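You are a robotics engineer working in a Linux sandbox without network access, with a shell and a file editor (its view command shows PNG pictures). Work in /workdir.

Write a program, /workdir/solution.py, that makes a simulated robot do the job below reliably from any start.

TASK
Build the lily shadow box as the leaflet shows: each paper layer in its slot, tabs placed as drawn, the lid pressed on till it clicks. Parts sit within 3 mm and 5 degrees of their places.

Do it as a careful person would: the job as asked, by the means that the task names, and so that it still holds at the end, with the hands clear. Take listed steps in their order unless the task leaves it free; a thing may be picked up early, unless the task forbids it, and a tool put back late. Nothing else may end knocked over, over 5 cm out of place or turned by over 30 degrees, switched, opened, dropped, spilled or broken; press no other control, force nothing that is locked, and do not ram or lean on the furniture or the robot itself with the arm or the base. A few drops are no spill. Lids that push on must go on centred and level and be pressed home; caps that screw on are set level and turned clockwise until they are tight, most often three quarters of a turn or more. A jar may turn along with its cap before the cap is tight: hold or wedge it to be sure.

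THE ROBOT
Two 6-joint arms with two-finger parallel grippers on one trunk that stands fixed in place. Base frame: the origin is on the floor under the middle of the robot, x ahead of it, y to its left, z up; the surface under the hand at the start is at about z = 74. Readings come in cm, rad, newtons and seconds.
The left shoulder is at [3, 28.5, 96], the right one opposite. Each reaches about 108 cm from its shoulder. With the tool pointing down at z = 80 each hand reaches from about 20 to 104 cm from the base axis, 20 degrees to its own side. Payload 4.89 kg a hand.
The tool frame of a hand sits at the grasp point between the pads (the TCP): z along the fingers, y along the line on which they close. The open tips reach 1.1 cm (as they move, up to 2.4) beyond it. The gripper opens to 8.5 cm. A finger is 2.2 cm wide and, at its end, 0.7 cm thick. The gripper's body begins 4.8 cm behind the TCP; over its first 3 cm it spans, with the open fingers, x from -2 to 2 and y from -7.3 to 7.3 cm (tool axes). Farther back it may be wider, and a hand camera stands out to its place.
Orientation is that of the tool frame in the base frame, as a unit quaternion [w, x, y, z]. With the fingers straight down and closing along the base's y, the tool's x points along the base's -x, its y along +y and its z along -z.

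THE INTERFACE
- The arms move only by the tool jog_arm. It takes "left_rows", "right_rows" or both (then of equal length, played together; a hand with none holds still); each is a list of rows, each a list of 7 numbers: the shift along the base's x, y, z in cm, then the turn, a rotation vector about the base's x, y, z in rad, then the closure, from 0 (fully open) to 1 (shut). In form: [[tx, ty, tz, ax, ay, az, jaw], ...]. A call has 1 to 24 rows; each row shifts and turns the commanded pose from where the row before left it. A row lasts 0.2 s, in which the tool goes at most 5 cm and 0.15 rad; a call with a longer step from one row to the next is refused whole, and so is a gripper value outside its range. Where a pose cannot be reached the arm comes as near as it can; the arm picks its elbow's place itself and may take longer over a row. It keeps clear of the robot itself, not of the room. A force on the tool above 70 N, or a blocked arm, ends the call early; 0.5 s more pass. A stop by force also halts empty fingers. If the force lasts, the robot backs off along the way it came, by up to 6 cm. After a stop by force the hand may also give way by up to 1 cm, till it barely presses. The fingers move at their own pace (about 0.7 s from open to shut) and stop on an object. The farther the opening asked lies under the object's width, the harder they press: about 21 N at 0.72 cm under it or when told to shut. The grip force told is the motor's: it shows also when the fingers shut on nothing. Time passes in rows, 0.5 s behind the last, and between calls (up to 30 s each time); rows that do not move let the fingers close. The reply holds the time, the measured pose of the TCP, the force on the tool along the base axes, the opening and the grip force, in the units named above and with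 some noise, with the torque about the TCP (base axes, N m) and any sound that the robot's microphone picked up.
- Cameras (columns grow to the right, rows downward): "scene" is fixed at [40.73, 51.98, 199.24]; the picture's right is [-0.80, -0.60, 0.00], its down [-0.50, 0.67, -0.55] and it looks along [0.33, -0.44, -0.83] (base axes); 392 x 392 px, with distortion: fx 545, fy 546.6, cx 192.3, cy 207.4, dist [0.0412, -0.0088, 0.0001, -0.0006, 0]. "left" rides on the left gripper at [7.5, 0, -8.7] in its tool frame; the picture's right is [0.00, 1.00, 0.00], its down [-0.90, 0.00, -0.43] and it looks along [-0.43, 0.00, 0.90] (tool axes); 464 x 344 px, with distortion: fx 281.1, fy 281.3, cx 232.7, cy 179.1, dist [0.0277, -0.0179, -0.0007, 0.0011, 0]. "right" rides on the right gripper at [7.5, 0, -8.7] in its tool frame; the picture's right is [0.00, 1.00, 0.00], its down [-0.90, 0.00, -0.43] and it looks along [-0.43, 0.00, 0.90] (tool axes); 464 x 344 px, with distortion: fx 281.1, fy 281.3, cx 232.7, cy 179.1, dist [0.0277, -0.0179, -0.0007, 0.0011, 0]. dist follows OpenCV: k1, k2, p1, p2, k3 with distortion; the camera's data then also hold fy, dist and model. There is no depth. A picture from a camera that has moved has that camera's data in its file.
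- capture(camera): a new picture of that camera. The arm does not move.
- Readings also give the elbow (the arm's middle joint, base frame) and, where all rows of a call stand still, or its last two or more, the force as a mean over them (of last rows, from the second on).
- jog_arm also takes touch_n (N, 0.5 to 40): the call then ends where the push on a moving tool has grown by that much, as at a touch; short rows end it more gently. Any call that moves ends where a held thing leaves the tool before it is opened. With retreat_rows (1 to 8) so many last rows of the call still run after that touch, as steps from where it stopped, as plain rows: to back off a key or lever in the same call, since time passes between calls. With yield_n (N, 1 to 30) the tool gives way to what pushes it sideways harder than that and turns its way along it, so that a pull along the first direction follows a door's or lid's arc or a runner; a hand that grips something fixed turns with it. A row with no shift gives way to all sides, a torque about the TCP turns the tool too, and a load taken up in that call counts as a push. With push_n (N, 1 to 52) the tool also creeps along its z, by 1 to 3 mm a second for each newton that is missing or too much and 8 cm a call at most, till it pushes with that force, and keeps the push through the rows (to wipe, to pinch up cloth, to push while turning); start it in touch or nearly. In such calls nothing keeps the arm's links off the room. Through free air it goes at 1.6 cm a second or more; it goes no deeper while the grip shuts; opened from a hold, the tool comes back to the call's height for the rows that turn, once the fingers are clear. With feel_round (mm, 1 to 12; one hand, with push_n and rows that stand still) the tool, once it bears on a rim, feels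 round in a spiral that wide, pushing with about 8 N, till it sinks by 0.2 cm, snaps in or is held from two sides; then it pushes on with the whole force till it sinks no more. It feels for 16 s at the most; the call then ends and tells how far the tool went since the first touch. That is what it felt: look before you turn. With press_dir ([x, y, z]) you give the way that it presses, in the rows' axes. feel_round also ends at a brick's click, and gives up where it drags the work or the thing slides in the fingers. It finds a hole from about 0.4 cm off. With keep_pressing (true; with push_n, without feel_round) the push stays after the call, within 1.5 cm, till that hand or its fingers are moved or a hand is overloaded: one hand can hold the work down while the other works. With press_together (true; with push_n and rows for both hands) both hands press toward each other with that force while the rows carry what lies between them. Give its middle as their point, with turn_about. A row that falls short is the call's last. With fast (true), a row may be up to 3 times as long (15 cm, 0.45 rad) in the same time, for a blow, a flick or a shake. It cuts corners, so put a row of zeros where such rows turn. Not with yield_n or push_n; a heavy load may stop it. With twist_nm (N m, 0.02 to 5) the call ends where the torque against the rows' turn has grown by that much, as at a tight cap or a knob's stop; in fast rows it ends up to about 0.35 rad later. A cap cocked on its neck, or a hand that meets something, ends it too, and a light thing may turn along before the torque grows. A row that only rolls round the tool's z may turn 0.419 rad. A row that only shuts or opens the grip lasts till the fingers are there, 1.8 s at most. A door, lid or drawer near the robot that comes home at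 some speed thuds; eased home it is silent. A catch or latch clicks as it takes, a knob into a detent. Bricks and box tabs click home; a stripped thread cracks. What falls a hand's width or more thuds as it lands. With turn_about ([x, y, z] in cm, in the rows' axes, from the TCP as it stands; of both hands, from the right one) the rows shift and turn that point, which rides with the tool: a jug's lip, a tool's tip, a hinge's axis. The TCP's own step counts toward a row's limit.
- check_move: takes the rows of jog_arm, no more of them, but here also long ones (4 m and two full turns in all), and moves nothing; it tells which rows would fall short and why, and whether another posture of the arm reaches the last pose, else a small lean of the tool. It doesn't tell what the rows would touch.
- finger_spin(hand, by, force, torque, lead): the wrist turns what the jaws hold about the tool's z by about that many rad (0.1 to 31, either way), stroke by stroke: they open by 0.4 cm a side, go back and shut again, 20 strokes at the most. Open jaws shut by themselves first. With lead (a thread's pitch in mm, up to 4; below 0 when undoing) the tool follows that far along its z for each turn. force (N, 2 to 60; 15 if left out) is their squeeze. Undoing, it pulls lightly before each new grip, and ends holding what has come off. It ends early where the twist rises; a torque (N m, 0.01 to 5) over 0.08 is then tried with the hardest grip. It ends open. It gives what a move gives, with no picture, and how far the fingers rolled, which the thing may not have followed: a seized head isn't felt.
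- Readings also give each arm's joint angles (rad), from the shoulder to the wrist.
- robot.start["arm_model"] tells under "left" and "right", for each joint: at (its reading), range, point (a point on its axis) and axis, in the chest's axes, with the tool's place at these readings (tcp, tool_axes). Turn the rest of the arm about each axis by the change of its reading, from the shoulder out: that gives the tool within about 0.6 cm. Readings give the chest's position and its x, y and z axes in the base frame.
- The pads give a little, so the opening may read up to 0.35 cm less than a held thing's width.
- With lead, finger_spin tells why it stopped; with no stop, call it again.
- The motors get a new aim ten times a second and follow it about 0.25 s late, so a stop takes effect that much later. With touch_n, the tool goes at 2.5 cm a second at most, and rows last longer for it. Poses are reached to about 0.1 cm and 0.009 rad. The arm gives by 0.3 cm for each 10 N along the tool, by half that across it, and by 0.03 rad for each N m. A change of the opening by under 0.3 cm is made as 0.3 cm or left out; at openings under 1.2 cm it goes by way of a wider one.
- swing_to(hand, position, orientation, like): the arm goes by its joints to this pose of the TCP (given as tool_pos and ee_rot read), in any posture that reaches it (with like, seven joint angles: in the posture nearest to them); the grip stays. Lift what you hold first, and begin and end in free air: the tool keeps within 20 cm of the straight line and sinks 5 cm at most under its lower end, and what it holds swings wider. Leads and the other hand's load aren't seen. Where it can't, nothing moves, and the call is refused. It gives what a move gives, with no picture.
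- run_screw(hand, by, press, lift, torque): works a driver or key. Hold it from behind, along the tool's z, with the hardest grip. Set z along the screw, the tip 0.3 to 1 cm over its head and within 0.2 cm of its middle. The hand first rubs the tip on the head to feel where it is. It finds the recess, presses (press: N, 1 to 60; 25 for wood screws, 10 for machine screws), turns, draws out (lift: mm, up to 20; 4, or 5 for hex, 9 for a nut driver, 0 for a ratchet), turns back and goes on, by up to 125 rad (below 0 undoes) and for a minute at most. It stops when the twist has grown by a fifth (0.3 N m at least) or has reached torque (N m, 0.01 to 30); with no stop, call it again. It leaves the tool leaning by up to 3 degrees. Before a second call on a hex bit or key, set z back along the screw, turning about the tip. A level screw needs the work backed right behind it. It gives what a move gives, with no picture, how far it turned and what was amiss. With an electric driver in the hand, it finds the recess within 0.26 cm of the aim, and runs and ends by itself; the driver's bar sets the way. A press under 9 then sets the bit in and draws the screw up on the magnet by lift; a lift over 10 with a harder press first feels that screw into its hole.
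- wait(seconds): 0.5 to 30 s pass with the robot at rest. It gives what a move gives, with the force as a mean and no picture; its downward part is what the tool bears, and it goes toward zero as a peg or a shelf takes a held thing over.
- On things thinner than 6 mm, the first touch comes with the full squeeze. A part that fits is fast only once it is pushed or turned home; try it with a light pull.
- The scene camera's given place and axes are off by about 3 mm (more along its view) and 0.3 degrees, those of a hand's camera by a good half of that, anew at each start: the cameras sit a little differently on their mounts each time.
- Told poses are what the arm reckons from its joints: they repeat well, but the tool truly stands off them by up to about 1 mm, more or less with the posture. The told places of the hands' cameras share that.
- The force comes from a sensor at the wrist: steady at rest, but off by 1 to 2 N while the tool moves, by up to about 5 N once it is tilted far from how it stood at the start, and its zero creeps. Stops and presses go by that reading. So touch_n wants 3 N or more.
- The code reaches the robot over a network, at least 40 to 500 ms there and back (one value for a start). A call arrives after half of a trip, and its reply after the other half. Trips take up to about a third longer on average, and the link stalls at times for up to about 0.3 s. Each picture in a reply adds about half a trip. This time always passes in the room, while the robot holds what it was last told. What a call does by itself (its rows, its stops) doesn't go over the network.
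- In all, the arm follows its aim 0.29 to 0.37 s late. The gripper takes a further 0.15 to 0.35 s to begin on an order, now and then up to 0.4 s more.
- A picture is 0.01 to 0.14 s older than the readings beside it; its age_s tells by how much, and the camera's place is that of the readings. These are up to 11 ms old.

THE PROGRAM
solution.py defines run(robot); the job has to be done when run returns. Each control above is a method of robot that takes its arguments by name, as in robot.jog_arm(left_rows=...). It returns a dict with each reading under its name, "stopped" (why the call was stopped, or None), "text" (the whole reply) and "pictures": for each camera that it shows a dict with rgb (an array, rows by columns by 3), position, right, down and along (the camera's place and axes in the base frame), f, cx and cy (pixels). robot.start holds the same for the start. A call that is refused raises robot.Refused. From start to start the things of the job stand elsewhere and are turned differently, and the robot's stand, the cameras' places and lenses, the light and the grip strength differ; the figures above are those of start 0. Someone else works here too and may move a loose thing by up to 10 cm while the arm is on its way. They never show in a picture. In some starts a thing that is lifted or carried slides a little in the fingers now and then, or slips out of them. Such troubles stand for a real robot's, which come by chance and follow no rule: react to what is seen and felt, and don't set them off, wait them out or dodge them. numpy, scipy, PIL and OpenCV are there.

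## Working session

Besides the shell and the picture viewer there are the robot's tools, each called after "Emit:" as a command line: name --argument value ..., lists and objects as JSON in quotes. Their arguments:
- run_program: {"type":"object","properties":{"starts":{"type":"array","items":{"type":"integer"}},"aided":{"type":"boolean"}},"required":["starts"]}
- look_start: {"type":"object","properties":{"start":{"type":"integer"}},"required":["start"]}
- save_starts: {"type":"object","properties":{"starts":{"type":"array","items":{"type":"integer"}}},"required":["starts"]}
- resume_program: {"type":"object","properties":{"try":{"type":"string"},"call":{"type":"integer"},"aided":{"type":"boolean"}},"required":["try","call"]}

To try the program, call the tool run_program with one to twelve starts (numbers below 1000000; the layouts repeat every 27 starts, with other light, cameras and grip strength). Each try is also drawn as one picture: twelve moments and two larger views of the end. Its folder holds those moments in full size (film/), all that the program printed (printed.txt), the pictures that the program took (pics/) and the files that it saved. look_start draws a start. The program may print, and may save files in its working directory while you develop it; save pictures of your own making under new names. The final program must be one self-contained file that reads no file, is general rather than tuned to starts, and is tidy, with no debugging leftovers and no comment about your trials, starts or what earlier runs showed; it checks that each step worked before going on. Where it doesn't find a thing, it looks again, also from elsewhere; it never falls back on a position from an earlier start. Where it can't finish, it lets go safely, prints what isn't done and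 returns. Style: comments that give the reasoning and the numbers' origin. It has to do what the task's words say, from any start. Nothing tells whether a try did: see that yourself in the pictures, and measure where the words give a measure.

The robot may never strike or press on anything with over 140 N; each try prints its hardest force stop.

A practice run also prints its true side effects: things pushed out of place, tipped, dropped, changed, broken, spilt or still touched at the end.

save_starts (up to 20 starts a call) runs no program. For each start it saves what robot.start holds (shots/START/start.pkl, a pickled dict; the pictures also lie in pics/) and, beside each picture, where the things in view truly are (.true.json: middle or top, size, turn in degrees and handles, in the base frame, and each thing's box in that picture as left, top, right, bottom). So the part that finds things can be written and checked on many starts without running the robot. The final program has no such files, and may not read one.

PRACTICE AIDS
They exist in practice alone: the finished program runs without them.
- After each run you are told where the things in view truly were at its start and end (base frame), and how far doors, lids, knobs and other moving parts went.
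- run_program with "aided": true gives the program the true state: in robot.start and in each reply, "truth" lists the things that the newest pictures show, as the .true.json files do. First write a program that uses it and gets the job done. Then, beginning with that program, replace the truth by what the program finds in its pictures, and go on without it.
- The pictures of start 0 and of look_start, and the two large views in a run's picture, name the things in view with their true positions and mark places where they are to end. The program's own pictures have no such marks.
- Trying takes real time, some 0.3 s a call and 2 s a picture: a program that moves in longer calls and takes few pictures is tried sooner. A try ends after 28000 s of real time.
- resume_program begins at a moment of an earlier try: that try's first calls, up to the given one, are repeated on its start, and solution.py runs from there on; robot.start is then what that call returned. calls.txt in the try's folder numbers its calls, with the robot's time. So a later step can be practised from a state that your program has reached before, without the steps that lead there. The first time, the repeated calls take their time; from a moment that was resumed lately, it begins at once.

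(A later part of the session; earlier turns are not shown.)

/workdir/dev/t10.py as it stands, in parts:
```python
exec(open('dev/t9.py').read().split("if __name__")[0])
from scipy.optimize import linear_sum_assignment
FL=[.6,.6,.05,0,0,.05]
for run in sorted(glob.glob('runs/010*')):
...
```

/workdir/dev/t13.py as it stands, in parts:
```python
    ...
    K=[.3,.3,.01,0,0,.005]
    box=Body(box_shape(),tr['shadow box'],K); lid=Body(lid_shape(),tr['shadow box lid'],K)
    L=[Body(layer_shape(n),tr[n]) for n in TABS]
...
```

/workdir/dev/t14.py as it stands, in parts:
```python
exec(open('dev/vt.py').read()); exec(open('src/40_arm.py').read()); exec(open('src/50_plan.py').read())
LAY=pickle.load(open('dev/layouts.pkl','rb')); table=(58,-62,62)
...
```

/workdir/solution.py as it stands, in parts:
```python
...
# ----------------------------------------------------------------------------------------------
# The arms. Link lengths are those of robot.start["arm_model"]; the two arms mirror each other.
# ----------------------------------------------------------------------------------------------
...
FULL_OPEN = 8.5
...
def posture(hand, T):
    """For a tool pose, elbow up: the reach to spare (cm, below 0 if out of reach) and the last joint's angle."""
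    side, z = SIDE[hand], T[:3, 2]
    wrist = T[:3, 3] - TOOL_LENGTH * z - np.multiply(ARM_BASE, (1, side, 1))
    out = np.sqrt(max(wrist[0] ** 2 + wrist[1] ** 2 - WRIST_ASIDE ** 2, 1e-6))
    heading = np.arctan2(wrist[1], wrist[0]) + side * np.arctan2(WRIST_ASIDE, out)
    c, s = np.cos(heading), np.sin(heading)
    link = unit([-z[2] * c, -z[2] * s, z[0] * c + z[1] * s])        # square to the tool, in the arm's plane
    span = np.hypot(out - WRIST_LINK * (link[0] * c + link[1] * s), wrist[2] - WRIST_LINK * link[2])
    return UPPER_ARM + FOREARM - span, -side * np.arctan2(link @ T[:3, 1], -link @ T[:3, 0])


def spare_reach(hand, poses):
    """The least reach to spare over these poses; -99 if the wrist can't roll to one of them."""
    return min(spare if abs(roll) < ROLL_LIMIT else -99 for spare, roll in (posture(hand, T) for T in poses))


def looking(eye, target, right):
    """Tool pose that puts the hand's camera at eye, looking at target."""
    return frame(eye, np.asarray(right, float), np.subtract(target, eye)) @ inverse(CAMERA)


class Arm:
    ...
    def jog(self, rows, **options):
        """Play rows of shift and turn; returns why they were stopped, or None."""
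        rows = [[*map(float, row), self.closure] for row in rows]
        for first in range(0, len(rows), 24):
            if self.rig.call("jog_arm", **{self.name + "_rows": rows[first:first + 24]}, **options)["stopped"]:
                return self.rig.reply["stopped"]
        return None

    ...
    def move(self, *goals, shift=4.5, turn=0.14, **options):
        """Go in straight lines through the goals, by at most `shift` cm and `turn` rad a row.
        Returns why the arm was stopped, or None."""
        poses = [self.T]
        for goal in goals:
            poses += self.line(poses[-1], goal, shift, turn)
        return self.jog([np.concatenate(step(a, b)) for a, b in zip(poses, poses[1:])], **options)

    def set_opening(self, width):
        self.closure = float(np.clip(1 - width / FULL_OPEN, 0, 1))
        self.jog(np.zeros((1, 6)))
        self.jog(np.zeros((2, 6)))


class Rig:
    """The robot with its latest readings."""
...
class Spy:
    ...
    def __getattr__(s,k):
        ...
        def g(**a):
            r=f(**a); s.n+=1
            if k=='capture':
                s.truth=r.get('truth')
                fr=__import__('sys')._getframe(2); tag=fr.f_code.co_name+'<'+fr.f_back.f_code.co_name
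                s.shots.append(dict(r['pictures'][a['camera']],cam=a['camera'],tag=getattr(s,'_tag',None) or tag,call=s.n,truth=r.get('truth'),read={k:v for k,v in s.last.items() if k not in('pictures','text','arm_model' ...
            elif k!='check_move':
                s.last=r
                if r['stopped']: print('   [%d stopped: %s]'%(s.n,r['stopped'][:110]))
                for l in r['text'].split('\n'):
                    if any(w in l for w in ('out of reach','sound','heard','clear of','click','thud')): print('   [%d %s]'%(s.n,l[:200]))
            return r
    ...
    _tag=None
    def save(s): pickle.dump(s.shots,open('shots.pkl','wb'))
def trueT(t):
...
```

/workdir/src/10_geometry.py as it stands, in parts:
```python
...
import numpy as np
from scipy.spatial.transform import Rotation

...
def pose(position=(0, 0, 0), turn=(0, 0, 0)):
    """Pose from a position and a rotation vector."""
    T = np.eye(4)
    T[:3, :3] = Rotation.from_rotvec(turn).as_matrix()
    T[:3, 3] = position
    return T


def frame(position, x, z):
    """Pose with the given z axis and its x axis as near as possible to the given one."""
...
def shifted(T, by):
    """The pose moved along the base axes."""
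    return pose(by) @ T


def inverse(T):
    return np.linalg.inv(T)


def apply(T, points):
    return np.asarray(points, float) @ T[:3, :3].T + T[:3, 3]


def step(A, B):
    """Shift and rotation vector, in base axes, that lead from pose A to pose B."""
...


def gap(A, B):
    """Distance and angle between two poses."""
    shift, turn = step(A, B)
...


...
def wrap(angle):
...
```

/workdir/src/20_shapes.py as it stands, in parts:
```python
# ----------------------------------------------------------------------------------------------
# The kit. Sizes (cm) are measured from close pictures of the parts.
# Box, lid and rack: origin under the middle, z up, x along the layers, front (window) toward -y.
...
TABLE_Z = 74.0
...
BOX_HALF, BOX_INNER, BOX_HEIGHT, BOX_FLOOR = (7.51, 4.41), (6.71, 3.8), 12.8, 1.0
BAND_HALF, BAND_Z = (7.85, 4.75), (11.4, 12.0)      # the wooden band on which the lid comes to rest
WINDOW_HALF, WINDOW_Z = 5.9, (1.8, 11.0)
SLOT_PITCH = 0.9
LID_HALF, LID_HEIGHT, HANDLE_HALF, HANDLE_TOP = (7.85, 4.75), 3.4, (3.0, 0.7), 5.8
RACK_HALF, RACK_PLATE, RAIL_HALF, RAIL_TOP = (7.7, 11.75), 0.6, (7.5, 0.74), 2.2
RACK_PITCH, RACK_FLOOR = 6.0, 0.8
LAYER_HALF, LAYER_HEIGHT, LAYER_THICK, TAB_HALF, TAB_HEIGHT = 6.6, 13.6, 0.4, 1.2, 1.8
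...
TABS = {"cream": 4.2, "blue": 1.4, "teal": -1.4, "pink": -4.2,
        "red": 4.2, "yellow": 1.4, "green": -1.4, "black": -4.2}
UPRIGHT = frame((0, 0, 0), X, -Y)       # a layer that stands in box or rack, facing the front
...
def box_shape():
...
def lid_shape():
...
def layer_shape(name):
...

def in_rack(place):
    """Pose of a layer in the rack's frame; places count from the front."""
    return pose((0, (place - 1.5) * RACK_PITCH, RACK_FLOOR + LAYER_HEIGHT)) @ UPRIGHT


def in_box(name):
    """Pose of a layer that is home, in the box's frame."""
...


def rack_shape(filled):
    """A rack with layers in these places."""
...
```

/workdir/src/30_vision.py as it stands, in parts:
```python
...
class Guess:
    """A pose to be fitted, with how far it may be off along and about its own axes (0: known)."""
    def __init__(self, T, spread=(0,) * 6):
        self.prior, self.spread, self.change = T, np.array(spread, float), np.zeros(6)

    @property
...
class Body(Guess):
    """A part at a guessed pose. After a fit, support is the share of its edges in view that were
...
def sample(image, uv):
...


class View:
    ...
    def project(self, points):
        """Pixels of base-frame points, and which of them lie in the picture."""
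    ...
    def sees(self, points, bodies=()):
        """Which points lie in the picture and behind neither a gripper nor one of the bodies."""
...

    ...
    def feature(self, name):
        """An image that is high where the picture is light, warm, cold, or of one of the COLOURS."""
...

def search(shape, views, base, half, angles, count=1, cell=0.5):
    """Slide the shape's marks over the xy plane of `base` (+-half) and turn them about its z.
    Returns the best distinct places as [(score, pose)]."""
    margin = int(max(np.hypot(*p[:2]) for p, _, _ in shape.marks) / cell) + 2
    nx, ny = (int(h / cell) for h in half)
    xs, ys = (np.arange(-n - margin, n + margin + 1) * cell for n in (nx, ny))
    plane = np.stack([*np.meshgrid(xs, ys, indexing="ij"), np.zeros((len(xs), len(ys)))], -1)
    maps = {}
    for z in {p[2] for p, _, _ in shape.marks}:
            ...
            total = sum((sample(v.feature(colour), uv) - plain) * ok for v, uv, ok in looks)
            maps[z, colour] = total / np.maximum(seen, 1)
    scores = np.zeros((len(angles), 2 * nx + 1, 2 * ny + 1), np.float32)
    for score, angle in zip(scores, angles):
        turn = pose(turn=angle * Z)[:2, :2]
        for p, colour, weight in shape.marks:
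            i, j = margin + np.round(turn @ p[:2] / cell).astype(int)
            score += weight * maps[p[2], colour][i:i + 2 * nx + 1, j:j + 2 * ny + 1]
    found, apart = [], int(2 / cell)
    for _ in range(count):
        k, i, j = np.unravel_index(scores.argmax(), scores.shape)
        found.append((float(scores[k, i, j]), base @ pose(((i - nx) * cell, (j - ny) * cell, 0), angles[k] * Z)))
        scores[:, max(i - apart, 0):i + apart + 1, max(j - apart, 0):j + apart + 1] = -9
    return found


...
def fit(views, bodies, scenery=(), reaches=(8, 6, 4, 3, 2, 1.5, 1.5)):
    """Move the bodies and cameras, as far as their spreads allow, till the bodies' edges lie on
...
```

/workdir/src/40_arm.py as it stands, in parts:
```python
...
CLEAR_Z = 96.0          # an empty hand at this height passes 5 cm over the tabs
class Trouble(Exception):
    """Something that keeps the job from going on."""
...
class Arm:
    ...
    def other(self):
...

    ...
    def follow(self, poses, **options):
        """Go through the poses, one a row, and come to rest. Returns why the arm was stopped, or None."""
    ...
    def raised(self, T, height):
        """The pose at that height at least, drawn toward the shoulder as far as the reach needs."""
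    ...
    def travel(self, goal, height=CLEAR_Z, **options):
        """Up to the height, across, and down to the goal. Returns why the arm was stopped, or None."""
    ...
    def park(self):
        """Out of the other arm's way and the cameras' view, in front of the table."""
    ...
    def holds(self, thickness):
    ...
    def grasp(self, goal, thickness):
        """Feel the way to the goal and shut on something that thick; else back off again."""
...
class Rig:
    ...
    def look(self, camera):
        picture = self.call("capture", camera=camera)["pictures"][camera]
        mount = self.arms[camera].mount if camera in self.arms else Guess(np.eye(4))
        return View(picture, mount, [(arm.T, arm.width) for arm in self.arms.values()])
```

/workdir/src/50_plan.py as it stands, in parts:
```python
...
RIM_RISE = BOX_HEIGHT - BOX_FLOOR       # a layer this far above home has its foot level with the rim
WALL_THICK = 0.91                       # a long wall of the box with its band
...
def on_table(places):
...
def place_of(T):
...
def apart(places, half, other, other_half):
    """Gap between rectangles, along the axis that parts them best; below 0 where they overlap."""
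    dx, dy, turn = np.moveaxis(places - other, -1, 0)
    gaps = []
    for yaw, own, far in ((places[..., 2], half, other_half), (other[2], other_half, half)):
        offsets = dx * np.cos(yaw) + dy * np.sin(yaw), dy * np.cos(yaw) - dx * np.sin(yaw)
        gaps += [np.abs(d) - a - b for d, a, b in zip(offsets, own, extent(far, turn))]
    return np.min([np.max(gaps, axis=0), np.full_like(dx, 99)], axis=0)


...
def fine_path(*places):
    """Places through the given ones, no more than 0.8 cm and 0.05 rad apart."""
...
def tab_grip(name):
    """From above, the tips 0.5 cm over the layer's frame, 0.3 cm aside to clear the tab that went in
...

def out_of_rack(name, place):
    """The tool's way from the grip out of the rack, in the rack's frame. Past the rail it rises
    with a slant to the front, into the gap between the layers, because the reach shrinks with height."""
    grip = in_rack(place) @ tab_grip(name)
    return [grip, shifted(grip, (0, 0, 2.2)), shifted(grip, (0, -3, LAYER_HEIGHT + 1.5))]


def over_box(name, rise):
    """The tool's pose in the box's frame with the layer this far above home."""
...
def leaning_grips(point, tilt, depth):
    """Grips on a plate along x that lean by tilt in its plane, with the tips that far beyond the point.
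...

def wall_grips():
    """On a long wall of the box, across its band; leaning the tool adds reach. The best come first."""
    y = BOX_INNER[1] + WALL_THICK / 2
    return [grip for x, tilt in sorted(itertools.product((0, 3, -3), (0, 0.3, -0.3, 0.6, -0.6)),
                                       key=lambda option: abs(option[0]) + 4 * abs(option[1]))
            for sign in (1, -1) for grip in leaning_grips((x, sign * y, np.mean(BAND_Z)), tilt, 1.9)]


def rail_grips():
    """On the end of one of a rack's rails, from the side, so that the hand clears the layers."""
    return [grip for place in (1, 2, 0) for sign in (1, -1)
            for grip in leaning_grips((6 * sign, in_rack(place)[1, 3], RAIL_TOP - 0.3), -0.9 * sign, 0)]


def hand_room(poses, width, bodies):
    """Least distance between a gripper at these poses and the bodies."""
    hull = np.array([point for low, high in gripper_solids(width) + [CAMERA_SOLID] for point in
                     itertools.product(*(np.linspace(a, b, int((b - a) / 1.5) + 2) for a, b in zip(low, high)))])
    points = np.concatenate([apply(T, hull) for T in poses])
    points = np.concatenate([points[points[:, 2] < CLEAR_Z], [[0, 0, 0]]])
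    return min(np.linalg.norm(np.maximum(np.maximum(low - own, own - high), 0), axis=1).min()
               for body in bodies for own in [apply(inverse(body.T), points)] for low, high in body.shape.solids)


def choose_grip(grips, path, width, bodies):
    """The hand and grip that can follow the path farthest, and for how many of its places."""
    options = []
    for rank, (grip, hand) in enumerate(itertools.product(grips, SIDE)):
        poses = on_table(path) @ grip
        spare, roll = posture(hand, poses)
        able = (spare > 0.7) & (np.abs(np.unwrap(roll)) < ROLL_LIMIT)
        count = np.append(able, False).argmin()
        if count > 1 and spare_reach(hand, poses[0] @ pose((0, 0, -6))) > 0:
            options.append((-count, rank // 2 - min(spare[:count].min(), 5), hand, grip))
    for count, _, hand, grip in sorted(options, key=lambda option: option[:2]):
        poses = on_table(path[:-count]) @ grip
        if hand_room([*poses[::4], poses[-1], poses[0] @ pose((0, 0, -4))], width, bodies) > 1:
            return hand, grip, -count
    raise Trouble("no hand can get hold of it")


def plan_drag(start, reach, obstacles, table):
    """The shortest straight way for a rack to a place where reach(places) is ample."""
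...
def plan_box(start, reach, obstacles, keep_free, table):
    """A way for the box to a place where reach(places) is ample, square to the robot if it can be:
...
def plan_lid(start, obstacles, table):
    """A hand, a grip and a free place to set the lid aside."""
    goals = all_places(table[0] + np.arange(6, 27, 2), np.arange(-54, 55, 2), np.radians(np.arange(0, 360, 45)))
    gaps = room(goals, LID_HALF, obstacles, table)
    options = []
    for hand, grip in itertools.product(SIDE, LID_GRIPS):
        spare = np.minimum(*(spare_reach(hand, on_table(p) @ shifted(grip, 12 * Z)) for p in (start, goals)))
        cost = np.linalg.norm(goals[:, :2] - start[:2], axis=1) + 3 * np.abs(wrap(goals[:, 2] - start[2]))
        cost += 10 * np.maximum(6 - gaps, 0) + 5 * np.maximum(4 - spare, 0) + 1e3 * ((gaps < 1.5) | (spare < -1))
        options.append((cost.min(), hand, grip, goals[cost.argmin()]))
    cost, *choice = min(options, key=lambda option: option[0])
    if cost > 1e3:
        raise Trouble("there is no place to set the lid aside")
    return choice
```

View /workdir/view/a.png

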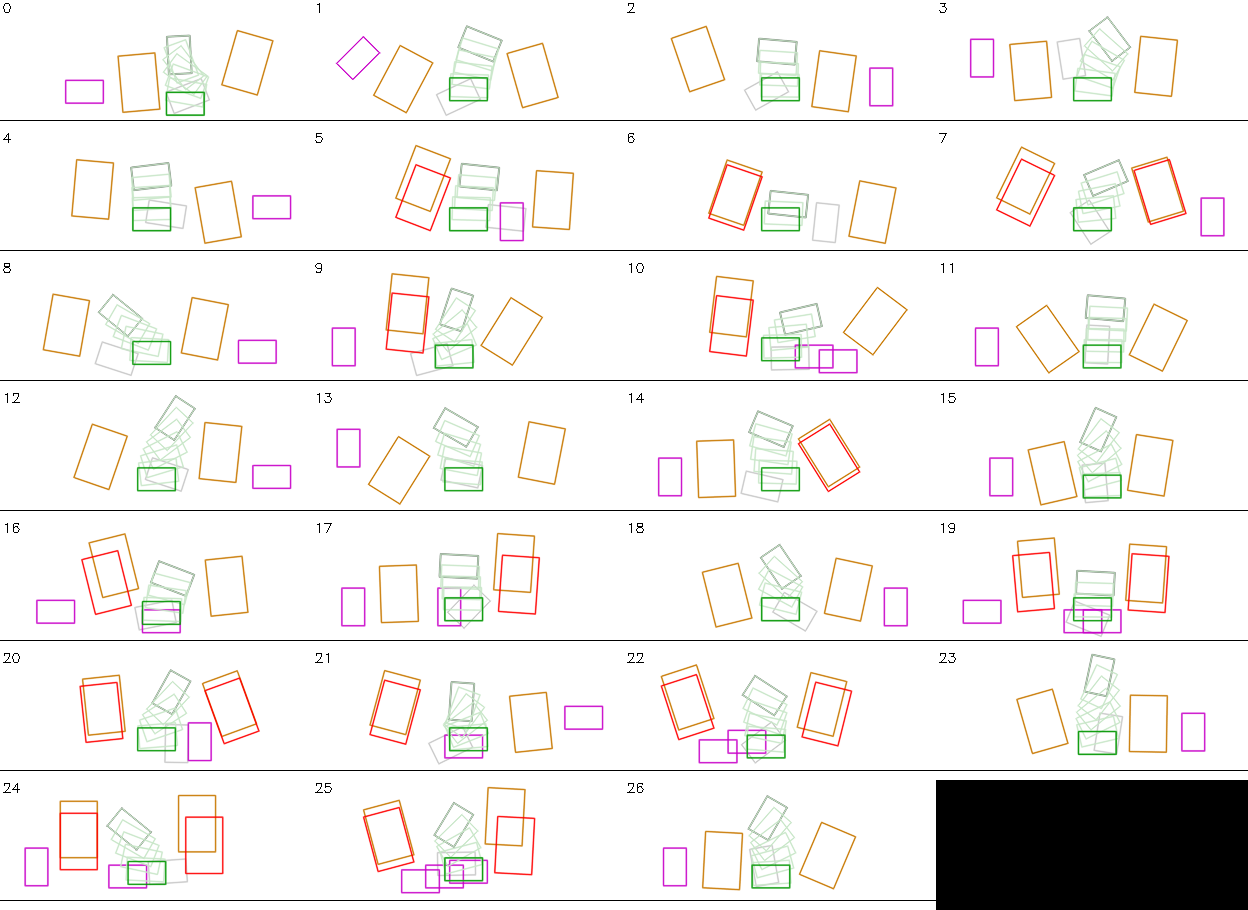

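```bash
cd /workdir && python3 - <<'E'
p='src/50_plan.py'; s=open(p).read()
a=s.index('def wall_grips'); b=s.index('def hand_room')
s=s[:a]+'''def wall_grips():
    """Grips on a long wall of the box, across its band, each with its hand and its drawback:
    off the middle the box hangs askew, and a leaning tool, which adds reach, is nearer to things."""
    y = BOX_INNER[1] + WALL_THICK / 2
    return [(hand, grip, abs(x) + 8 * abs(tilt))
            for hand, x, sign, tilt in itertools.product(SIDE, (0, 3, -3), (1, -1), (0, 0.3, -0.3, 0.6, -0.6))
            for grip in leaning_grips((x, sign * y, np.mean(BAND_Z)), tilt, 1.9)]


def rail_grips(hand, rack):
    """Grips on the outer ends of a rack's rails, from the side so that the hand clears the layers."""
    sign = np.sign(SIDE[hand] * rack.T[1, 0])
    return [(hand, grip, abs(place - 1.5)) for place in range(4)
            for grip in leaning_grips((6 * sign, in_rack(place)[1, 3], RAIL_TOP - 0.3), -0.9 * sign, 0)]


'''+s[b:]
s=s.replace('''    for rank, (grip, hand) in enumerate(itertools.product(grips, SIDE)):
''','''    for hand, grip, drawback in grips:
''').replace("rank // 2 - min(spare[:count].min(), 5)","drawback - min(spare[:count].min(), 4)")
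s=s.replace("return np.min([np.max(gaps, axis=0), np.full_like(dx, 99)], axis=0)","return np.max(gaps, axis=0)")
open(p,'w').write(s)

p='src/30_vision.py'; s=open(p).read()
s+='''def window_in_front(views, box, scenery):
    """Above 0 if the window is on the side of the box that its pose calls the front. Across the
    window's border the colour changes by 0.3 of the table's or more, on the back wall by 0.1 at most."""
    border = [((sign * WINDOW_HALF, z), (-sign, 0)) for sign in (1, -1) for z in np.linspace(2.6, 10.2, 10)]
    border += [((x, WINDOW_BOTTOM), (0, 1)) for x in np.linspace(-5, 5, 12)]
    spots, inward = np.moveaxis(np.array(border), 1, 0)
    vote = 0.0
    for view, sign, y in itertools.product(views, (1, -1), (BOX_HALF[1] + 0.05, BOX_INNER[1] - 0.05)):
        pair = [apply(box.T, np.insert(spots + d * inward, 1, -sign * y, axis=1)) for d in (0.45, -0.4)]
        inside, outside = (sample(view.image, view.project(points)[0][None])[0] for points in pair)
        seen = view.sees(pair[0], [box, *scenery]) & view.sees(pair[1], [box, *scenery])
        vote += sign * (np.minimum(np.linalg.norm(inside - outside, axis=1), 0.4) - 0.2)[seen].sum()
    return vote


def table_edges(views):
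    """The x of the table's front edge and the y of its right and left edges, as far as they are in view."""
    xs, ys = np.arange(44, 90, 0.5), np.arange(-75, 75, 0.5)
    points = np.stack([*np.meshgrid(xs, ys, indexing="ij"), np.full((len(xs), len(ys)), TABLE_Z)], -1)
    bare = np.max([sample(v.feature("table"), v.project(points)[0])
                   * v.sees(points.reshape(-1, 3)).reshape(points.shape[:2]) for v in views], axis=0)
    rows = np.median(bare[:, np.abs(ys) < 50], axis=1)
    front = xs[2 + (rows[4:] - rows[:-4]).argmax()]
    columns = np.percentile(bare[(xs > front) & (xs < front + 20)], 80, axis=0)
    return front, *ys[columns > 0.6 * np.median(columns)][[0, -1]]


'''
open(p,'w').write(s)
p='src/20_shapes.py'; s=open(p).read()
s=s.replace('WINDOW_HALF, WINDOW_Z = 5.9, (1.8, 11.0)','WINDOW_HALF, WINDOW_BOTTOM = 5.9, 1.8')
s=s.rstrip('\n')+'\n\n\n'
open(p,'w').write(s)
E
cat > src/60_job.py <<'E'
# ----------------------------------------------------------------------------------------------
# The job.
# ----------------------------------------------------------------------------------------------
ON_TABLE = (0.6, 0.6, 0.05, 0, 0, 0.05)             # spreads of a thing that stands on the table,
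IN_RACK = (0.25, 0.05, 0.4, 0.03, 0.02, 0)          # of a layer that leans in its rail,
IN_HAND = (0.5, 0.3, 0.08, 0.01, 0.01, 0.08)        # of one that can slide between the pads,
MOUNT = (0.2, 0.2, 0.4, 0.004, 0.004, 0.004)        # of a camera on its mount,
SWAY = (0.07, 0.07, 0.07, 0.0007, 0.0007, 0.0007)   # and of the arm under it
FOUND = 0.55        # a part that is where the fit puts it has a support of 0.7 or more


class Rack(Body):
    def __init__(self, T):
        super().__init__(rack_shape(range(4)), T, ON_TABLE)
        self.layers = {}                # name: the layer's pose in the rack's frame
        self.pulled = np.zeros(3)       # how far the robot has moved it

    @property
    def hand(self):
        return "left" if self.T[1, 3] > 0 else "right"

    def contents(self):
        return [Body(LAYERS[name], self.T @ T, IN_RACK) for name, T in self.layers.items()]

    def ways_out(self):
        return np.array([T for name in self.layers for T in out_of_rack(name, self.layers[name])])

    def reach(self, places):
        return spare_reach(self.hand, on_table(places)[..., None, :, :] @ self.ways_out()).min(axis=-1)


class Job:
    def __init__(self, robot):
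        self.rig = Rig(robot)
        self.arms = self.rig.arms
        self.box = self.lid = self.table = None
        self.racks, self.built = [], []

    # ---- what stands where -------------------------------------------------------------------

    def bodies(self, but=None):
        """All that stands on the table, without one thing and what it holds."""
        bodies = [self.lid] if but is not self.lid else []
        if but is not self.box:
            bodies += [self.box, *self.layers_in_box()]
        return bodies + [body for rack in self.racks if rack is not but for body in (rack, *rack.contents())]

    def layers_in_box(self):
        return [Body(LAYERS[name], self.box.T @ in_box(name)) for name in self.built]

    def footprints(self, *things):
        return [(place_of(thing.T), RACK_HALF if thing in self.racks else BAND_HALF) for thing in things]

    def look(self, arm, goal=None):
        if goal is not None:
            arm.travel(goal)
        view = self.rig.look(arm.name)
        view.sway = Guess(np.eye(4), SWAY)
        return view

    def overview(self, higher=0):
        """Pictures of the whole table, two by each hand."""
        views = []
        for arm in self.arms.values():
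            arm.other.park()
            arm.set_opening(FULL_OPEN)
            for eye, target in (((58, 30, 120), (79, 28, TABLE_Z)), ((62, 8, 118), (86, 6, TABLE_Z))):
                eye = np.add(eye, (higher, -higher, higher))
                views.append(self.look(arm, looking(eye * (1, arm.side, 1), np.multiply(target, (1, arm.side, 1)))))
            arm.park()
        return views

    def survey(self):
        """Find everything, from further viewpoints if need be."""
        for arm in self.arms.values():
            arm.mount = Guess(np.eye(4), MOUNT)
        views = []
        for higher in (0, 6, -5):
            views += self.overview(higher)
            if self.find_all(views):
                self.table = table_edges(views)
                self.survey_views = views
                for arm in self.arms.values():
                    arm.mount = Guess(arm.mount.T)
                return
        raise Trouble("the box, the lid and two racks with eight layers are not all to be seen")

    def find_all(self, views):
        area = pose((80, 0, TABLE_Z)), (22, 54), np.radians(np.arange(-180, 0, 5))
        self.box, self.lid = (Body(shape, search(shape, views, *area)[0][1], ON_TABLE) for shape in (box_shape(), lid_shape()))
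        self.racks = [Rack(T) for _, T in search(rack_shape(range(4)), views, *area, count=2, apart=14)]
        # Share the colours out among the places in the racks. The layers of a rack all face one way.
        slots = list(itertools.product(self.racks, range(4)))
        facings = np.eye(4), pose(turn=np.pi * Y)
        scores = np.array([[[search(LAYERS[name], views, rack.T @ in_rack(place) @ facing, (0.5, 0.5), [0])[0][0]
                             for facing in facings] for name in TABS] for rack, place in slots])
        colours = linear_sum_assignment(-scores.max(axis=2))[1]
        scores = scores[range(8), colours].reshape(2, 4, 2)
        for (rack, place), colour in zip(slots, colours):
            facing = facings[scores[self.racks.index(rack)].sum(axis=0).argmax()]
            rack.layers[list(TABS)[colour]] = in_rack(place) @ facing
        layers = [layer for rack in self.racks for layer in rack.contents()]
        fit(views, [self.box, self.lid, *self.racks], layers)
        self.face_window(views)
        return scores.max(axis=2).min() > 0.05 and all(b.support > FOUND for b in (self.box, self.lid, *self.racks))

    def face_window(self, views):
        """Box and lid look alike from both ends, but for the window."""
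        vote = window_in_front(views, self.box, self.bodies(but=self.box))
        log('window vote',vote)
        if vote < 0:
            self.box.place(self.box.T @ pose(turn=np.pi * Z), ON_TABLE)

    def find_again(self, thing, views):
        """Fit a thing where it last stood, else look for it as far off as someone may have put it."""
        last = on_table(place_of(thing.T))
        if thing in self.racks:
            thing.shape = rack_shape([round(T[1, 3] / RACK_PITCH + 1.5) for T in thing.layers.values()])

        def guesses():
            yield last
            for _, T in search(thing.shape, views, last, (13, 13), np.radians(np.arange(-80, 81, 5)), count=3):
                yield T

        for T in guesses():
            thing.place(T, ON_TABLE)
            held = thing.contents() if thing in self.racks else self.layers_in_box() if thing is self.box else []
            fit(views, [thing], held + self.bodies(but=thing))
            log('  find',self.nm(thing),place_of(thing.T),'moved %.2f'%gap(last,thing.T)[0],'sup %.2f seen %.0f'%(thing.support,thing.seen),self.err(thing))
            if thing.support > FOUND and thing.seen > 100:
                return True
        thing.place(last, ON_TABLE)
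        return False

    def locate(self, thing, arm):
        """Look at a thing from where the hand is, else from above, else from all round.
        Returns whether it stands within 1 cm of where it was thought to."""
        last = thing.T
        if self.find_again(thing, [self.look(arm)]):
            return gap(last, thing.T)[0] < 1 and gap(last, thing.T)[1] < 0.1
        above = looking(last[:3, 3] + (-16, 4 * arm.side, 42), last[:3, 3])
        if not (self.find_again(thing, [self.look(arm, above)]) or self.find_again(thing, self.overview())):
            raise Trouble("a part is no longer to be seen")
        return False

    # ---- making room: the arms reach only the near part of the table from straight above -----

    def slide(self, thing, path, grips, thickness, lift):
        """Move box or rack along the path, as far as one grip allows. Returns how far it went."""
        opening = thickness + 2.2
        hand, grip, count = choose_grip(grips, path, opening, self.bodies(but=thing))
        arm, back = self.arms[hand], pose((0, 0, -6))
        log('slide',self.nm(thing),hand,count,len(path),path[0],path[-1])
        arm.other.park()
        arm.set_opening(opening)
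        arm.travel(arm.raised(thing.T @ grip @ pose((0, 0, -16)), 0))
        arm.move(thing.T @ grip @ back, shift=2, touch_n=8)
        in_place = self.locate(thing, arm)
        before = place_of(thing.T)
        if in_place and arm.grasp(thing.T @ grip, thickness):
            poses = [shifted(T, lift * Z) @ grip for T in [thing.T, *on_table(path[1:count])]]
            arm.follow(poses, touch_n=20)
            arm.move(shifted(arm.T, (poses[-1][2, 3] - lift - arm.T[2, 3]) * Z), shift=0.3)
            thing.place(arm.T @ inverse(grip), ON_TABLE)
            arm.set_opening(opening)
            arm.move(arm.raised(arm.T @ back, 0), shift=2)
            self.locate(thing, arm)
        if arm.T[2, 3] < CLEAR_Z:
            arm.move(arm.raised(arm.T @ pose((0, 0, -10)), 0))
        moved = place_of(thing.T) - before
        return np.array([*moved[:2], wrap(moved[2])])

    def take_lid(self, arm, grip):
        arm.other.park()
        arm.set_opening(4.5)
        arm.travel(shifted(self.lid.T @ grip, 6 * Z), touch_n=None)
        if not (self.locate(self.lid, arm) and arm.grasp(self.lid.T @ grip, 2 * HANDLE_HALF[1])):
            return False
        return True

    def clear_lid(self, zones):
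        """Set the lid aside if it lies in one of the zones ([(place, half)])."""
        for _ in range(4):
            if min(apart(place_of(self.lid.T), LID_HALF, *zone) for zone in zones) > 1.4:
                return
            # A rack that is yet to be pulled nearer needs room for that, and for the hand at its side.
            later = [(place_of(rack.T) - (3, 0, 0), np.add(RACK_HALF, (7, 3))) for rack in self.racks
                     if rack.layers and rack.reach(place_of(rack.T)) < 1]
            hand, grip, goal = plan_lid(place_of(self.lid.T), zones + later + self.footprints(self.box, *self.racks), self.table)
            arm = self.arms[hand]
            log('lid aside',hand,goal)
            if self.take_lid(arm, grip):
                goal = on_table(goal) @ grip
                arm.travel(shifted(goal, 1.5 * Z), height=goal[2, 3] + 16.5, shift=3)
                arm.move(goal, shift=0.5, touch_n=6)
                self.lid.place(arm.T @ inverse(grip), ON_TABLE)
                arm.set_opening(4.5)
                arm.move(shifted(goal, 8 * Z), shift=2)
                self.locate(self.lid, arm)
        raise Trouble("the lid can't be got out of the way")

    def box_reach(self, places):
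        return np.min([spare_reach(rack.hand, on_table(places) @ over_box(name, RIM_RISE + 2.5))
                       for rack in self.racks for name in rack.layers], axis=0)

    def bring_box(self):
        """Draw the box to where both hands reach it."""
        for _ in range(6):
            start = place_of(self.box.T)
            if self.box_reach(start) > 1.5 and abs(np.cos(start[2])) < 0.6:
                return
            path = plan_box(start, self.box_reach, self.footprints(*self.racks), [], self.table)
            self.clear_lid([(place, BAND_HALF) for place in path[::-2]])
            self.slide(self.box, path, wall_grips(), WALL_THICK, lift=0.5)
        raise Trouble("the box can't be brought within reach")

    def pull_rack(self, rack, path):
        self.clear_lid([(place, RACK_HALF) for place in path[::-2]])
        rack.pulled += self.slide(rack, path, rail_grips(rack.hand, rack), 2 * RAIL_HALF[1], lift=0)

    def bring_rack(self, rack):
        for _ in range(5):
            start = place_of(rack.T)
            if rack.reach(start) > 0.7:
                return
            others = self.footprints(self.box, *(other for other in self.racks if other is not rack))
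            self.pull_rack(rack, plan_drag(start, rack.reach, others, self.table))
        raise Trouble("a rack can't be brought within reach")

    def put_rack_back(self, rack):
        for _ in range(4):
            if np.hypot(*rack.pulled[:2]) < 2 and abs(rack.pulled[2]) < 0.2:
                return
            start = place_of(rack.T)
            self.pull_rack(rack, fine_path(start, start - rack.pulled))
        raise Trouble("a rack is not back in its place")

    # ---- the layers --------------------------------------------------------------------------

    def watch_pose(self, arm):
        """From here a hand sees the rim and, between its open fingers, the face of what is held over it."""
        middle = self.box.T[:3, 3] + BOX_HEIGHT * Z
        return looking(middle + (-26, 7 * arm.side, 16), middle + 3 * Z)

    def calibrate(self):
        """Fit the cameras' mounts to the box as seen with the wrists rolled to several angles."""
        views = []
        for arm in self.arms.values():
            arm.other.park()
            arm.set_opening(FULL_OPEN)
            arm.mount = Guess(np.eye(4), MOUNT)
            for sign in (1, -1):
                views.append(self.look(arm, self.box.T @ frame((2 * sign, 0, 26), sign * X, -Z)))
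            views.append(self.look(arm, self.watch_pose(arm)))
        found = self.find_again(self.box, views)
        log('mounts',[a.mount.change for a in self.arms.values()])
        for arm in self.arms.values():
            arm.mount = Guess(arm.mount.T)
        if not found:
            raise Trouble("the box is not where it was put")
        self.face_window(views)

    def take_layer(self, name):
        """Returns the arm that has lifted the layer out of its rack."""
        rack = next(rack for rack in self.racks if name in rack.layers)
        for _ in range(5):
            self.bring_rack(rack)
            arm = self.arms[rack.hand]
            arm.other.park()
            arm.set_opening(2.6)
            way = out_of_rack(name, rack.layers[name])
            arm.travel(arm.raised(rack.T @ shifted(way[0], 4 * Z), 0))
            if self.locate(rack, arm) and arm.grasp(rack.T @ way[0], LAYER_THICK):
                log('  took',name,arm.width,arm.force)
                del rack.layers[name]
                arm.move(rack.T @ way[1], shift=1)
                arm.move(rack.T @ way[2], shift=3)
                return arm
        raise Trouble(f"the {name} layer can't be gripped")

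    def sight_layer(self, name, arm, grip):
        """Fit the held layer and the box in the pictures of both hands. Returns the grip as it now is."""
        views = [self.look(arm), self.look(arm.other)]
        layer = Body(LAYERS[name], arm.T @ inverse(grip), IN_HAND)
        self.box.place(on_table(place_of(self.box.T)), ON_TABLE)
        fit(views, [self.box, layer], self.layers_in_box())
        log('  sight',name,'box %.2f layer %.2f'%(self.box.support,layer.support),self.box.change[[0,1,5]],layer.change,'off',self.layer_off(name,layer.T))
        return inverse(layer.T) @ arm.T

    def layer_off(self, name, T):
        """How far the layer's foot is from home, across the box, upward and toward the window, at its worse corner."""
        corners = np.array([(sign * LAYER_HALF, -LAYER_HEIGHT, 0) for sign in (1, -1)])
        off = apply(inverse(self.box.T @ in_box(name)) @ T, corners) - corners
        return off[np.abs(off).argmax(axis=0), range(3)]

    def insert_layer(self, name, arm):
        grip = tab_grip(name)

        def over(rise):
            return self.box.T @ shifted(in_box(name), rise * Z) @ grip

        def off():
            return self.layer_off(name, arm.T @ inverse(grip))

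        arm.travel(over(RIM_RISE + 2.8), height=arm.T[2, 3], shift=3)
        arm.other.set_opening(FULL_OPEN)
        arm.other.travel(self.watch_pose(arm.other))
        grip = self.sight_layer(name, arm, grip)
        for attempt in range(6):
            arm.move(over(RIM_RISE + 0.6), shift=1, touch_n=5)
            grip = self.sight_layer(name, arm, grip)
            for _ in range(5):
                log('    off',off())
                if abs(off()[0]) < 0.05 and abs(off()[2]) < 0.1:
                    break
                arm.move(over(RIM_RISE + 0.6))
            arm.move(shifted(arm.T, -2.2 * Z), shift=0.3, touch_n=5)
            log('    entered',off(),arm.force)
            grip = self.sight_layer(name, arm, grip)
            if off()[1] < RIM_RISE - 0.8 and abs(off()[2]) < 0.35:
                break
            arm.move(shifted(arm.T, (RIM_RISE + 1 - off()[1]) * Z), shift=1)
        else:
            raise Trouble(f"the {name} layer doesn't go into its slot")
        for _ in range(3):
            arm.move(over(-0.15), shift=0.6, touch_n=6)
            log('    down',off(),arm.force)
            if off()[1] < 0.3:
                break
        arm.set_opening(1.3)
        arm.move(shifted(arm.T, 8 * Z), shift=2)
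        self.built.append(name)

    # ---- the lid -----------------------------------------------------------------------------

    def close_lid(self):
        seat = pose(BAND_Z[1] * Z)
        for _ in range(4):
            options = [(min(spare_reach(hand, [self.lid.T @ shifted(grip, 12 * Z), self.box.T @ end @ shifted(grip, 15 * Z)]).min(), 6)
                        - abs(posture(hand, self.box.T @ end @ grip)[1] - posture(hand, self.lid.T @ grip)[1]), hand, grip, end)
                       for hand in SIDE for grip in LID_GRIPS for end in (np.eye(4), pose(turn=np.pi * Z))]
            _, hand, grip, end = max(options, key=lambda option: option[0])
            arm = self.arms[hand]
            if self.take_lid(arm, grip):
                break
        else:
            raise Trouble("the lid can't be gripped")

        def over(rise):
            return shifted(self.box.T @ end @ seat, rise * Z) @ grip

        arm.travel(over(3.5), height=over(4.5)[2, 3], shift=3)
        arm.other.set_opening(FULL_OPEN)
        arm.other.travel(self.watch_pose(arm.other))
        for rise in (1.3, 1.3, 1.3):
            views = [self.look(arm), self.look(arm.other)]
            self.lid.place(arm.T @ inverse(grip), (0.4, 0.15, 0.2, 0.01, 0.04, 0.01))
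            self.box.place(on_table(place_of(self.box.T)), ON_TABLE)
            fit(views, [self.box, self.lid], self.layers_in_box())
            grip = inverse(self.lid.T) @ arm.T
            log('  lid',self.box.support,self.lid.support,self.lid.change,step(over(0),arm.T))
            arm.move(over(rise), shift=1, touch_n=5)
        arm.move(over(-0.2), shift=0.3, touch_n=6)
        log('  lid touch',step(over(0),arm.T),arm.force)
        arm.jog(np.zeros((10, 6)), push_n=25)
        log('  lid pressed',step(over(0),arm.T),arm.force)
        arm.set_opening(4.5)
        arm.move(shifted(arm.T, 8 * Z), shift=2)
        self.lid.place(self.box.T @ end @ seat, ON_TABLE)

    def build(self):
        self.survey()
        self.bring_box()
        self.calibrate()
        for name in TABS:
            self.insert_layer(name, self.take_layer(name))
        self.close_lid()
        for rack in self.racks:
            self.put_rack_back(rack)
        for arm in self.arms.values():
            arm.park()


def run(robot):
    job = Job(robot)
    try:
        job.build()
    except Trouble as trouble:
        print("Not done:", trouble)
E
python3 - <<'E'
p='/workdir/src/30_vision.py'; s=open(p).read()
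s=s.replace('''        self.prior, self.spread, self.change = T, np.array(spread, float), np.zeros(6)
''','''        self.place(T, spread)

    def place(self, T, spread):
        self.prior, self.spread, self.change = T, np.array(spread, float), np.zeros(6)
''')
s=s.replace("def search(shape, views, base, half, angles, count=1, cell=0.5):","def search(shape, views, base, half, angles, count=1, apart=2, cell=0.5):")
s=s.replace("found, apart = [], int(2 / cell)","found, apart = [], int(apart / cell)")
open(p,'w').write(s)
p='/workdir/src/10_geometry.py'; s=open(p).read()
s=s.replace("from scipy.spatial","from scipy.optimize import linear_sum_assignment\nfrom scipy.spatial")
open(p,'w').write(s)
p='/workdir/src/20_shapes.py'; s=open(p).read()
s=s.replace('''def in_rack(place):''','''LAYERS = {name: layer_shape(name) for name in TABS}


def in_rack(place):''')
open(p,'w').write(s)
p='/workdir/src/50_plan.py'; s=open(p).read()
s=s.replace("def out_of_rack(name, place):","def out_of_rack(name, T):").replace("grip = in_rack(place) @ tab_grip(name)","grip = T @ tab_grip(name)")
s=s.replace("The tool's way from the grip out of the rack, in the rack's frame. Past the rail it rises\n    with","The tool's way with the layer at T out of the rack, in the rack's frame. Past the rail it rises\n    with")
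open(p,'w').write(s)
p='/workdir/src/60_job.py'; s=open(p).read()
s=s.replace(", touch_n=None)",")")
open(p,'w').write(s)
E
cat > dev/hook.py <<'E'
# ---- development hooks (not part of the final program) ----
import pickle,sys,traceback
np.set_printoptions(precision=2, suppress=True, linewidth=200)
SPY=None
def log(*a): print('%3d'%SPY.n,*a,flush=True)
class Spy:
    def __init__(s,r): s.r=r; s.start=r.start; s.Refused=r.Refused; s.shots=[]; s.last=r.start; s.truth=r.start.get('truth'); s.n=0; s.known={}
    def __getattr__(s,k):
        f=getattr(s.r,k)
        def g(**a):
            r=f(**a); s.n+=1
            if k=='capture':
                s.truth=r.get('truth')
                fr=sys._getframe(4); tag=fr.f_code.co_name+'<'+fr.f_back.f_code.co_name
                s.shots.append(dict(r['pictures'][a['camera']],cam=a['camera'],tag=tag,call=s.n,truth=r.get('truth'),read={k:v for k,v in r.items() if k not in('pictures','text','arm_model','truth')}))
                for t in s.truth or []:
                    n=t['name']
                    if 'rack' in n: n='rack '+('left' if t['centre'][1]>-3 else 'right')
                    o=s.known.get(n)
                    if o and (np.linalg.norm(np.subtract(o['centre'],t['centre']))>1 or abs(o['tilt']-t['tilt'])>5) and not(n.endswith('layer') and t['tilt']<4): log('      TRUTH',n,o['centre'],'->',t['centre'],t['yaw'],t['tilt'])
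                    s.known[n]=t
            elif k!='check_move':
                s.last=r
                if r['stopped']: log('   [stopped: %s]'%r['stopped'][:100])
                for l in r['text'].split('\n'):
                    if not l.startswith('stopped') and any(w in l for w in ('out of reach','sound','heard','clear of','click','thud','short')): log('   [%s]'%l[:200])
            return r
        return g
    def save(s): pickle.dump(s.shots,open('shots.pkl','wb'))
def trueT(t):
    c=np.array(t['centre']); T=pose(c,np.radians(t['yaw'])*Z)
    if 'layer' in t['name']: return T@pose((0,0,6.8))@UPRIGHT
    return T@pose((0,0,-t['size'][2]/2))
def _nm(self,b): return 'shadow box' if b is self.box else 'shadow box lid' if b is self.lid else 'rack '+b.hand
def _err(self,b):
    t=SPY.known.get(_nm(self,b))
    if not t: return ''
    d=place_of(b.T)-place_of(trueT(t)); d[2]=np.degrees(wrap(2*d[2])/2); return 'err %s'%d
Job.nm=_nm; Job.err=_err
_run=run
def run(robot):
    global SPY
    SPY=Spy(robot)
    try: _run(SPY)
    except Exception: traceback.print_exc(file=sys.stdout)
    finally: SPY.save()
E
cat > dev/mk.sh <<'E'
cd /workdir; cat src/[1-9]*.py dev/hook.py > solution.py; python3 -c "exec(open('solution.py').read())"
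E
sh dev/mk.sh
```

```text
(no output)
```

Emit:
run_program --starts '[5]' --aided true

```text
start 5: the program ran to its end; ended at 4 s after 3 calls; force stops 0; side effects: none; picture: runs/011_start5/film.png
truly, at the start (base frame, cm): shadow box middle [88.6, -4.5, 80.4], turned 84.0 degrees; black paper layer middle [76.0, -35.0, 81.6], turned -94.0 degrees; green paper layer middle [90.6, 17.9, 81.6], turned -111.0 degrees; yellow paper layer middle [88.0, -35.8, 81.6], turned -94.0 degrees; red paper layer middle [79.8, 22.1, 81.6], turned -111.0 degrees; pink paper layer middle [82.0, -35.4, 81.6], turned -94.0 degrees; teal paper layer middle [96.2, 15.7, 81.6], turned -111.0 degrees; blue paper layer middle [85.4, 19.9, 81.6], turned -111.0 degrees; cream paper layer middle [70.0, -34.6, 81.6], turned -94.0 degrees; shadow box lid middle [71.6, -15.6, 76.9], turned -96.0 degrees; slotted rack middle [78.8, -35.2, 75.1], turned -94.0 degrees
truly, at the end (base frame, cm): shadow box middle [88.6, -4.5, 80.4], turned 84.0 degrees; black paper layer middle [76.0, -35.0, 81.6], turned -94.0 degrees; green paper layer middle [90.6, 17.9, 81.6], turned -111.0 degrees; yellow paper layer middle [88.0, -35.8, 81.6], turned -94.0 degrees; red paper layer middle [79.8, 22.1, 81.6], turned -111.0 degrees; pink paper layer middle [82.0, -35.4, 81.6], turned -94.0 degrees; teal paper layer middle [96.2, 15.7, 81.6], turned -111.0 degrees; blue paper layer middle [85.4, 19.9, 81.6], turned -111.0 degrees; cream paper layer middle [70.0, -34.6, 81.6], turned -94.0 degrees; shadow box lid middle [71.6, -15.6, 76.9], turned -96.0 degrees; slotted rack middle [88.0, 18.9, 75.1], turned -111.0 degrees; slotted rack middle [78.8, -35.2, 75.1],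 turned -94.0 degrees
Traceback (most recent call last):
  File "solution.py", line 1282, in run
    try: _run(SPY)
         ~~~~^^^^^
  File "solution.py", line 1236, in run
    job.build()
    ~~~~~~~~~^^
  File "solution.py", line 1221, in build
    self.survey()
    ~~~~~~~~~~~^^
  File "solution.py", line 928, in survey
    views += self.overview(higher)
             ~~~~~~~~~~~~~^^^^^^^^
  File "solution.py", line 918, in overview
    views.append(self.look(arm, looking(eye * (1, arm.side, 1), np.multiply(target, (1, arm.side, 1)))))
                 ~~~~~~~~~^^^^^^^^^^^^^^^^^^^^^^^^^^^^^^^^^^^^^^^^^^^^^^^^^^^^^^^^^^^^^^^^^^^^^^^^^^^^^
  File "solution.py", line 906, in look
    view = self.rig.look(arm.name)
  File "solution.py", line 666, in look
    return View(picture, mount, [(arm.T, arm.width) for arm in self.arms.values()])
                                  ^^^^^
  File "solution.py", line 560, in T
    w, x, y, z = self.rig.reply[self.name + "_ee_rot"]
                 ~~~~~~~~~~~~~~^^^^^^^^^^^^^^^^^^^^^^^
KeyError: 'left_ee_rot'
```

```bash
cd /workdir && sed -i 's/picture = self.call("capture", camera=camera)/picture = self.robot.capture(camera=camera)/' src/40_arm.py && sed -i "s/read={k:v for k,v in r.items()/read={k:v for k,v in s.last.items()/; s/sys._getframe(4)/sys._getframe(3)/" dev/hook.py && sed -i 's/^def log(\*a): .*/LOG=open("log.txt","w") if "robot" not in "" and __import__("os").getcwd()!="\/workdir" else None\ndef log(*a): print("%3d"%SPY.n,*a,flush=True,file=LOG)/' dev/hook.py && sh dev/mk.sh; wc -l src/*
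```

```text
   66 src/10_geometry.py
  171 src/20_shapes.py
  273 src/30_vision.py
  158 src/40_arm.py
  181 src/50_plan.py
  389 src/60_job.py
 1238 total
```

Emit:
run_program --starts '[5]' --aided true

```text
start 5: the program ran to its end; ended at 716 s after 374 calls; force stops 0; side effects: none; picture: runs/012_start5/film.png
truly, at the start (base frame, cm): shadow box middle [88.6, -4.5, 80.4], turned 84.0 degrees; black paper layer middle [76.0, -35.0, 81.6], turned -94.0 degrees; green paper layer middle [90.6, 17.9, 81.6], turned -111.0 degrees; yellow paper layer middle [88.0, -35.8, 81.6], turned -94.0 degrees; red paper layer middle [79.8, 22.1, 81.6], turned -111.0 degrees; pink paper layer middle [82.0, -35.4, 81.6], turned -94.0 degrees; teal paper layer middle [96.2, 15.7, 81.6], turned -111.0 degrees; blue paper layer middle [85.4, 19.9, 81.6], turned -111.0 degrees; cream paper layer middle [70.0, -34.6, 81.6], turned -94.0 degrees; shadow box lid middle [71.6, -15.6, 76.9], turned -96.0 degrees; slotted rack middle [78.8, -35.2, 75.1], turned -94.0 degrees
truly, at the end (base frame, cm): shadow box middle [70.7, 0.0, 80.4], turned 90.0 degrees; blue paper layer middle [76.7, 21.9, 75.9], turned -114.0 degrees; cream paper layer middle [68.5, -35.2, 82.5], turned -94.0 degrees; shadow box lid middle [70.7, 0.0, 88.9], turned -90.0 degrees; slotted rack middle [78.7, -35.2, 75.1], turned -94.0 degrees
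```

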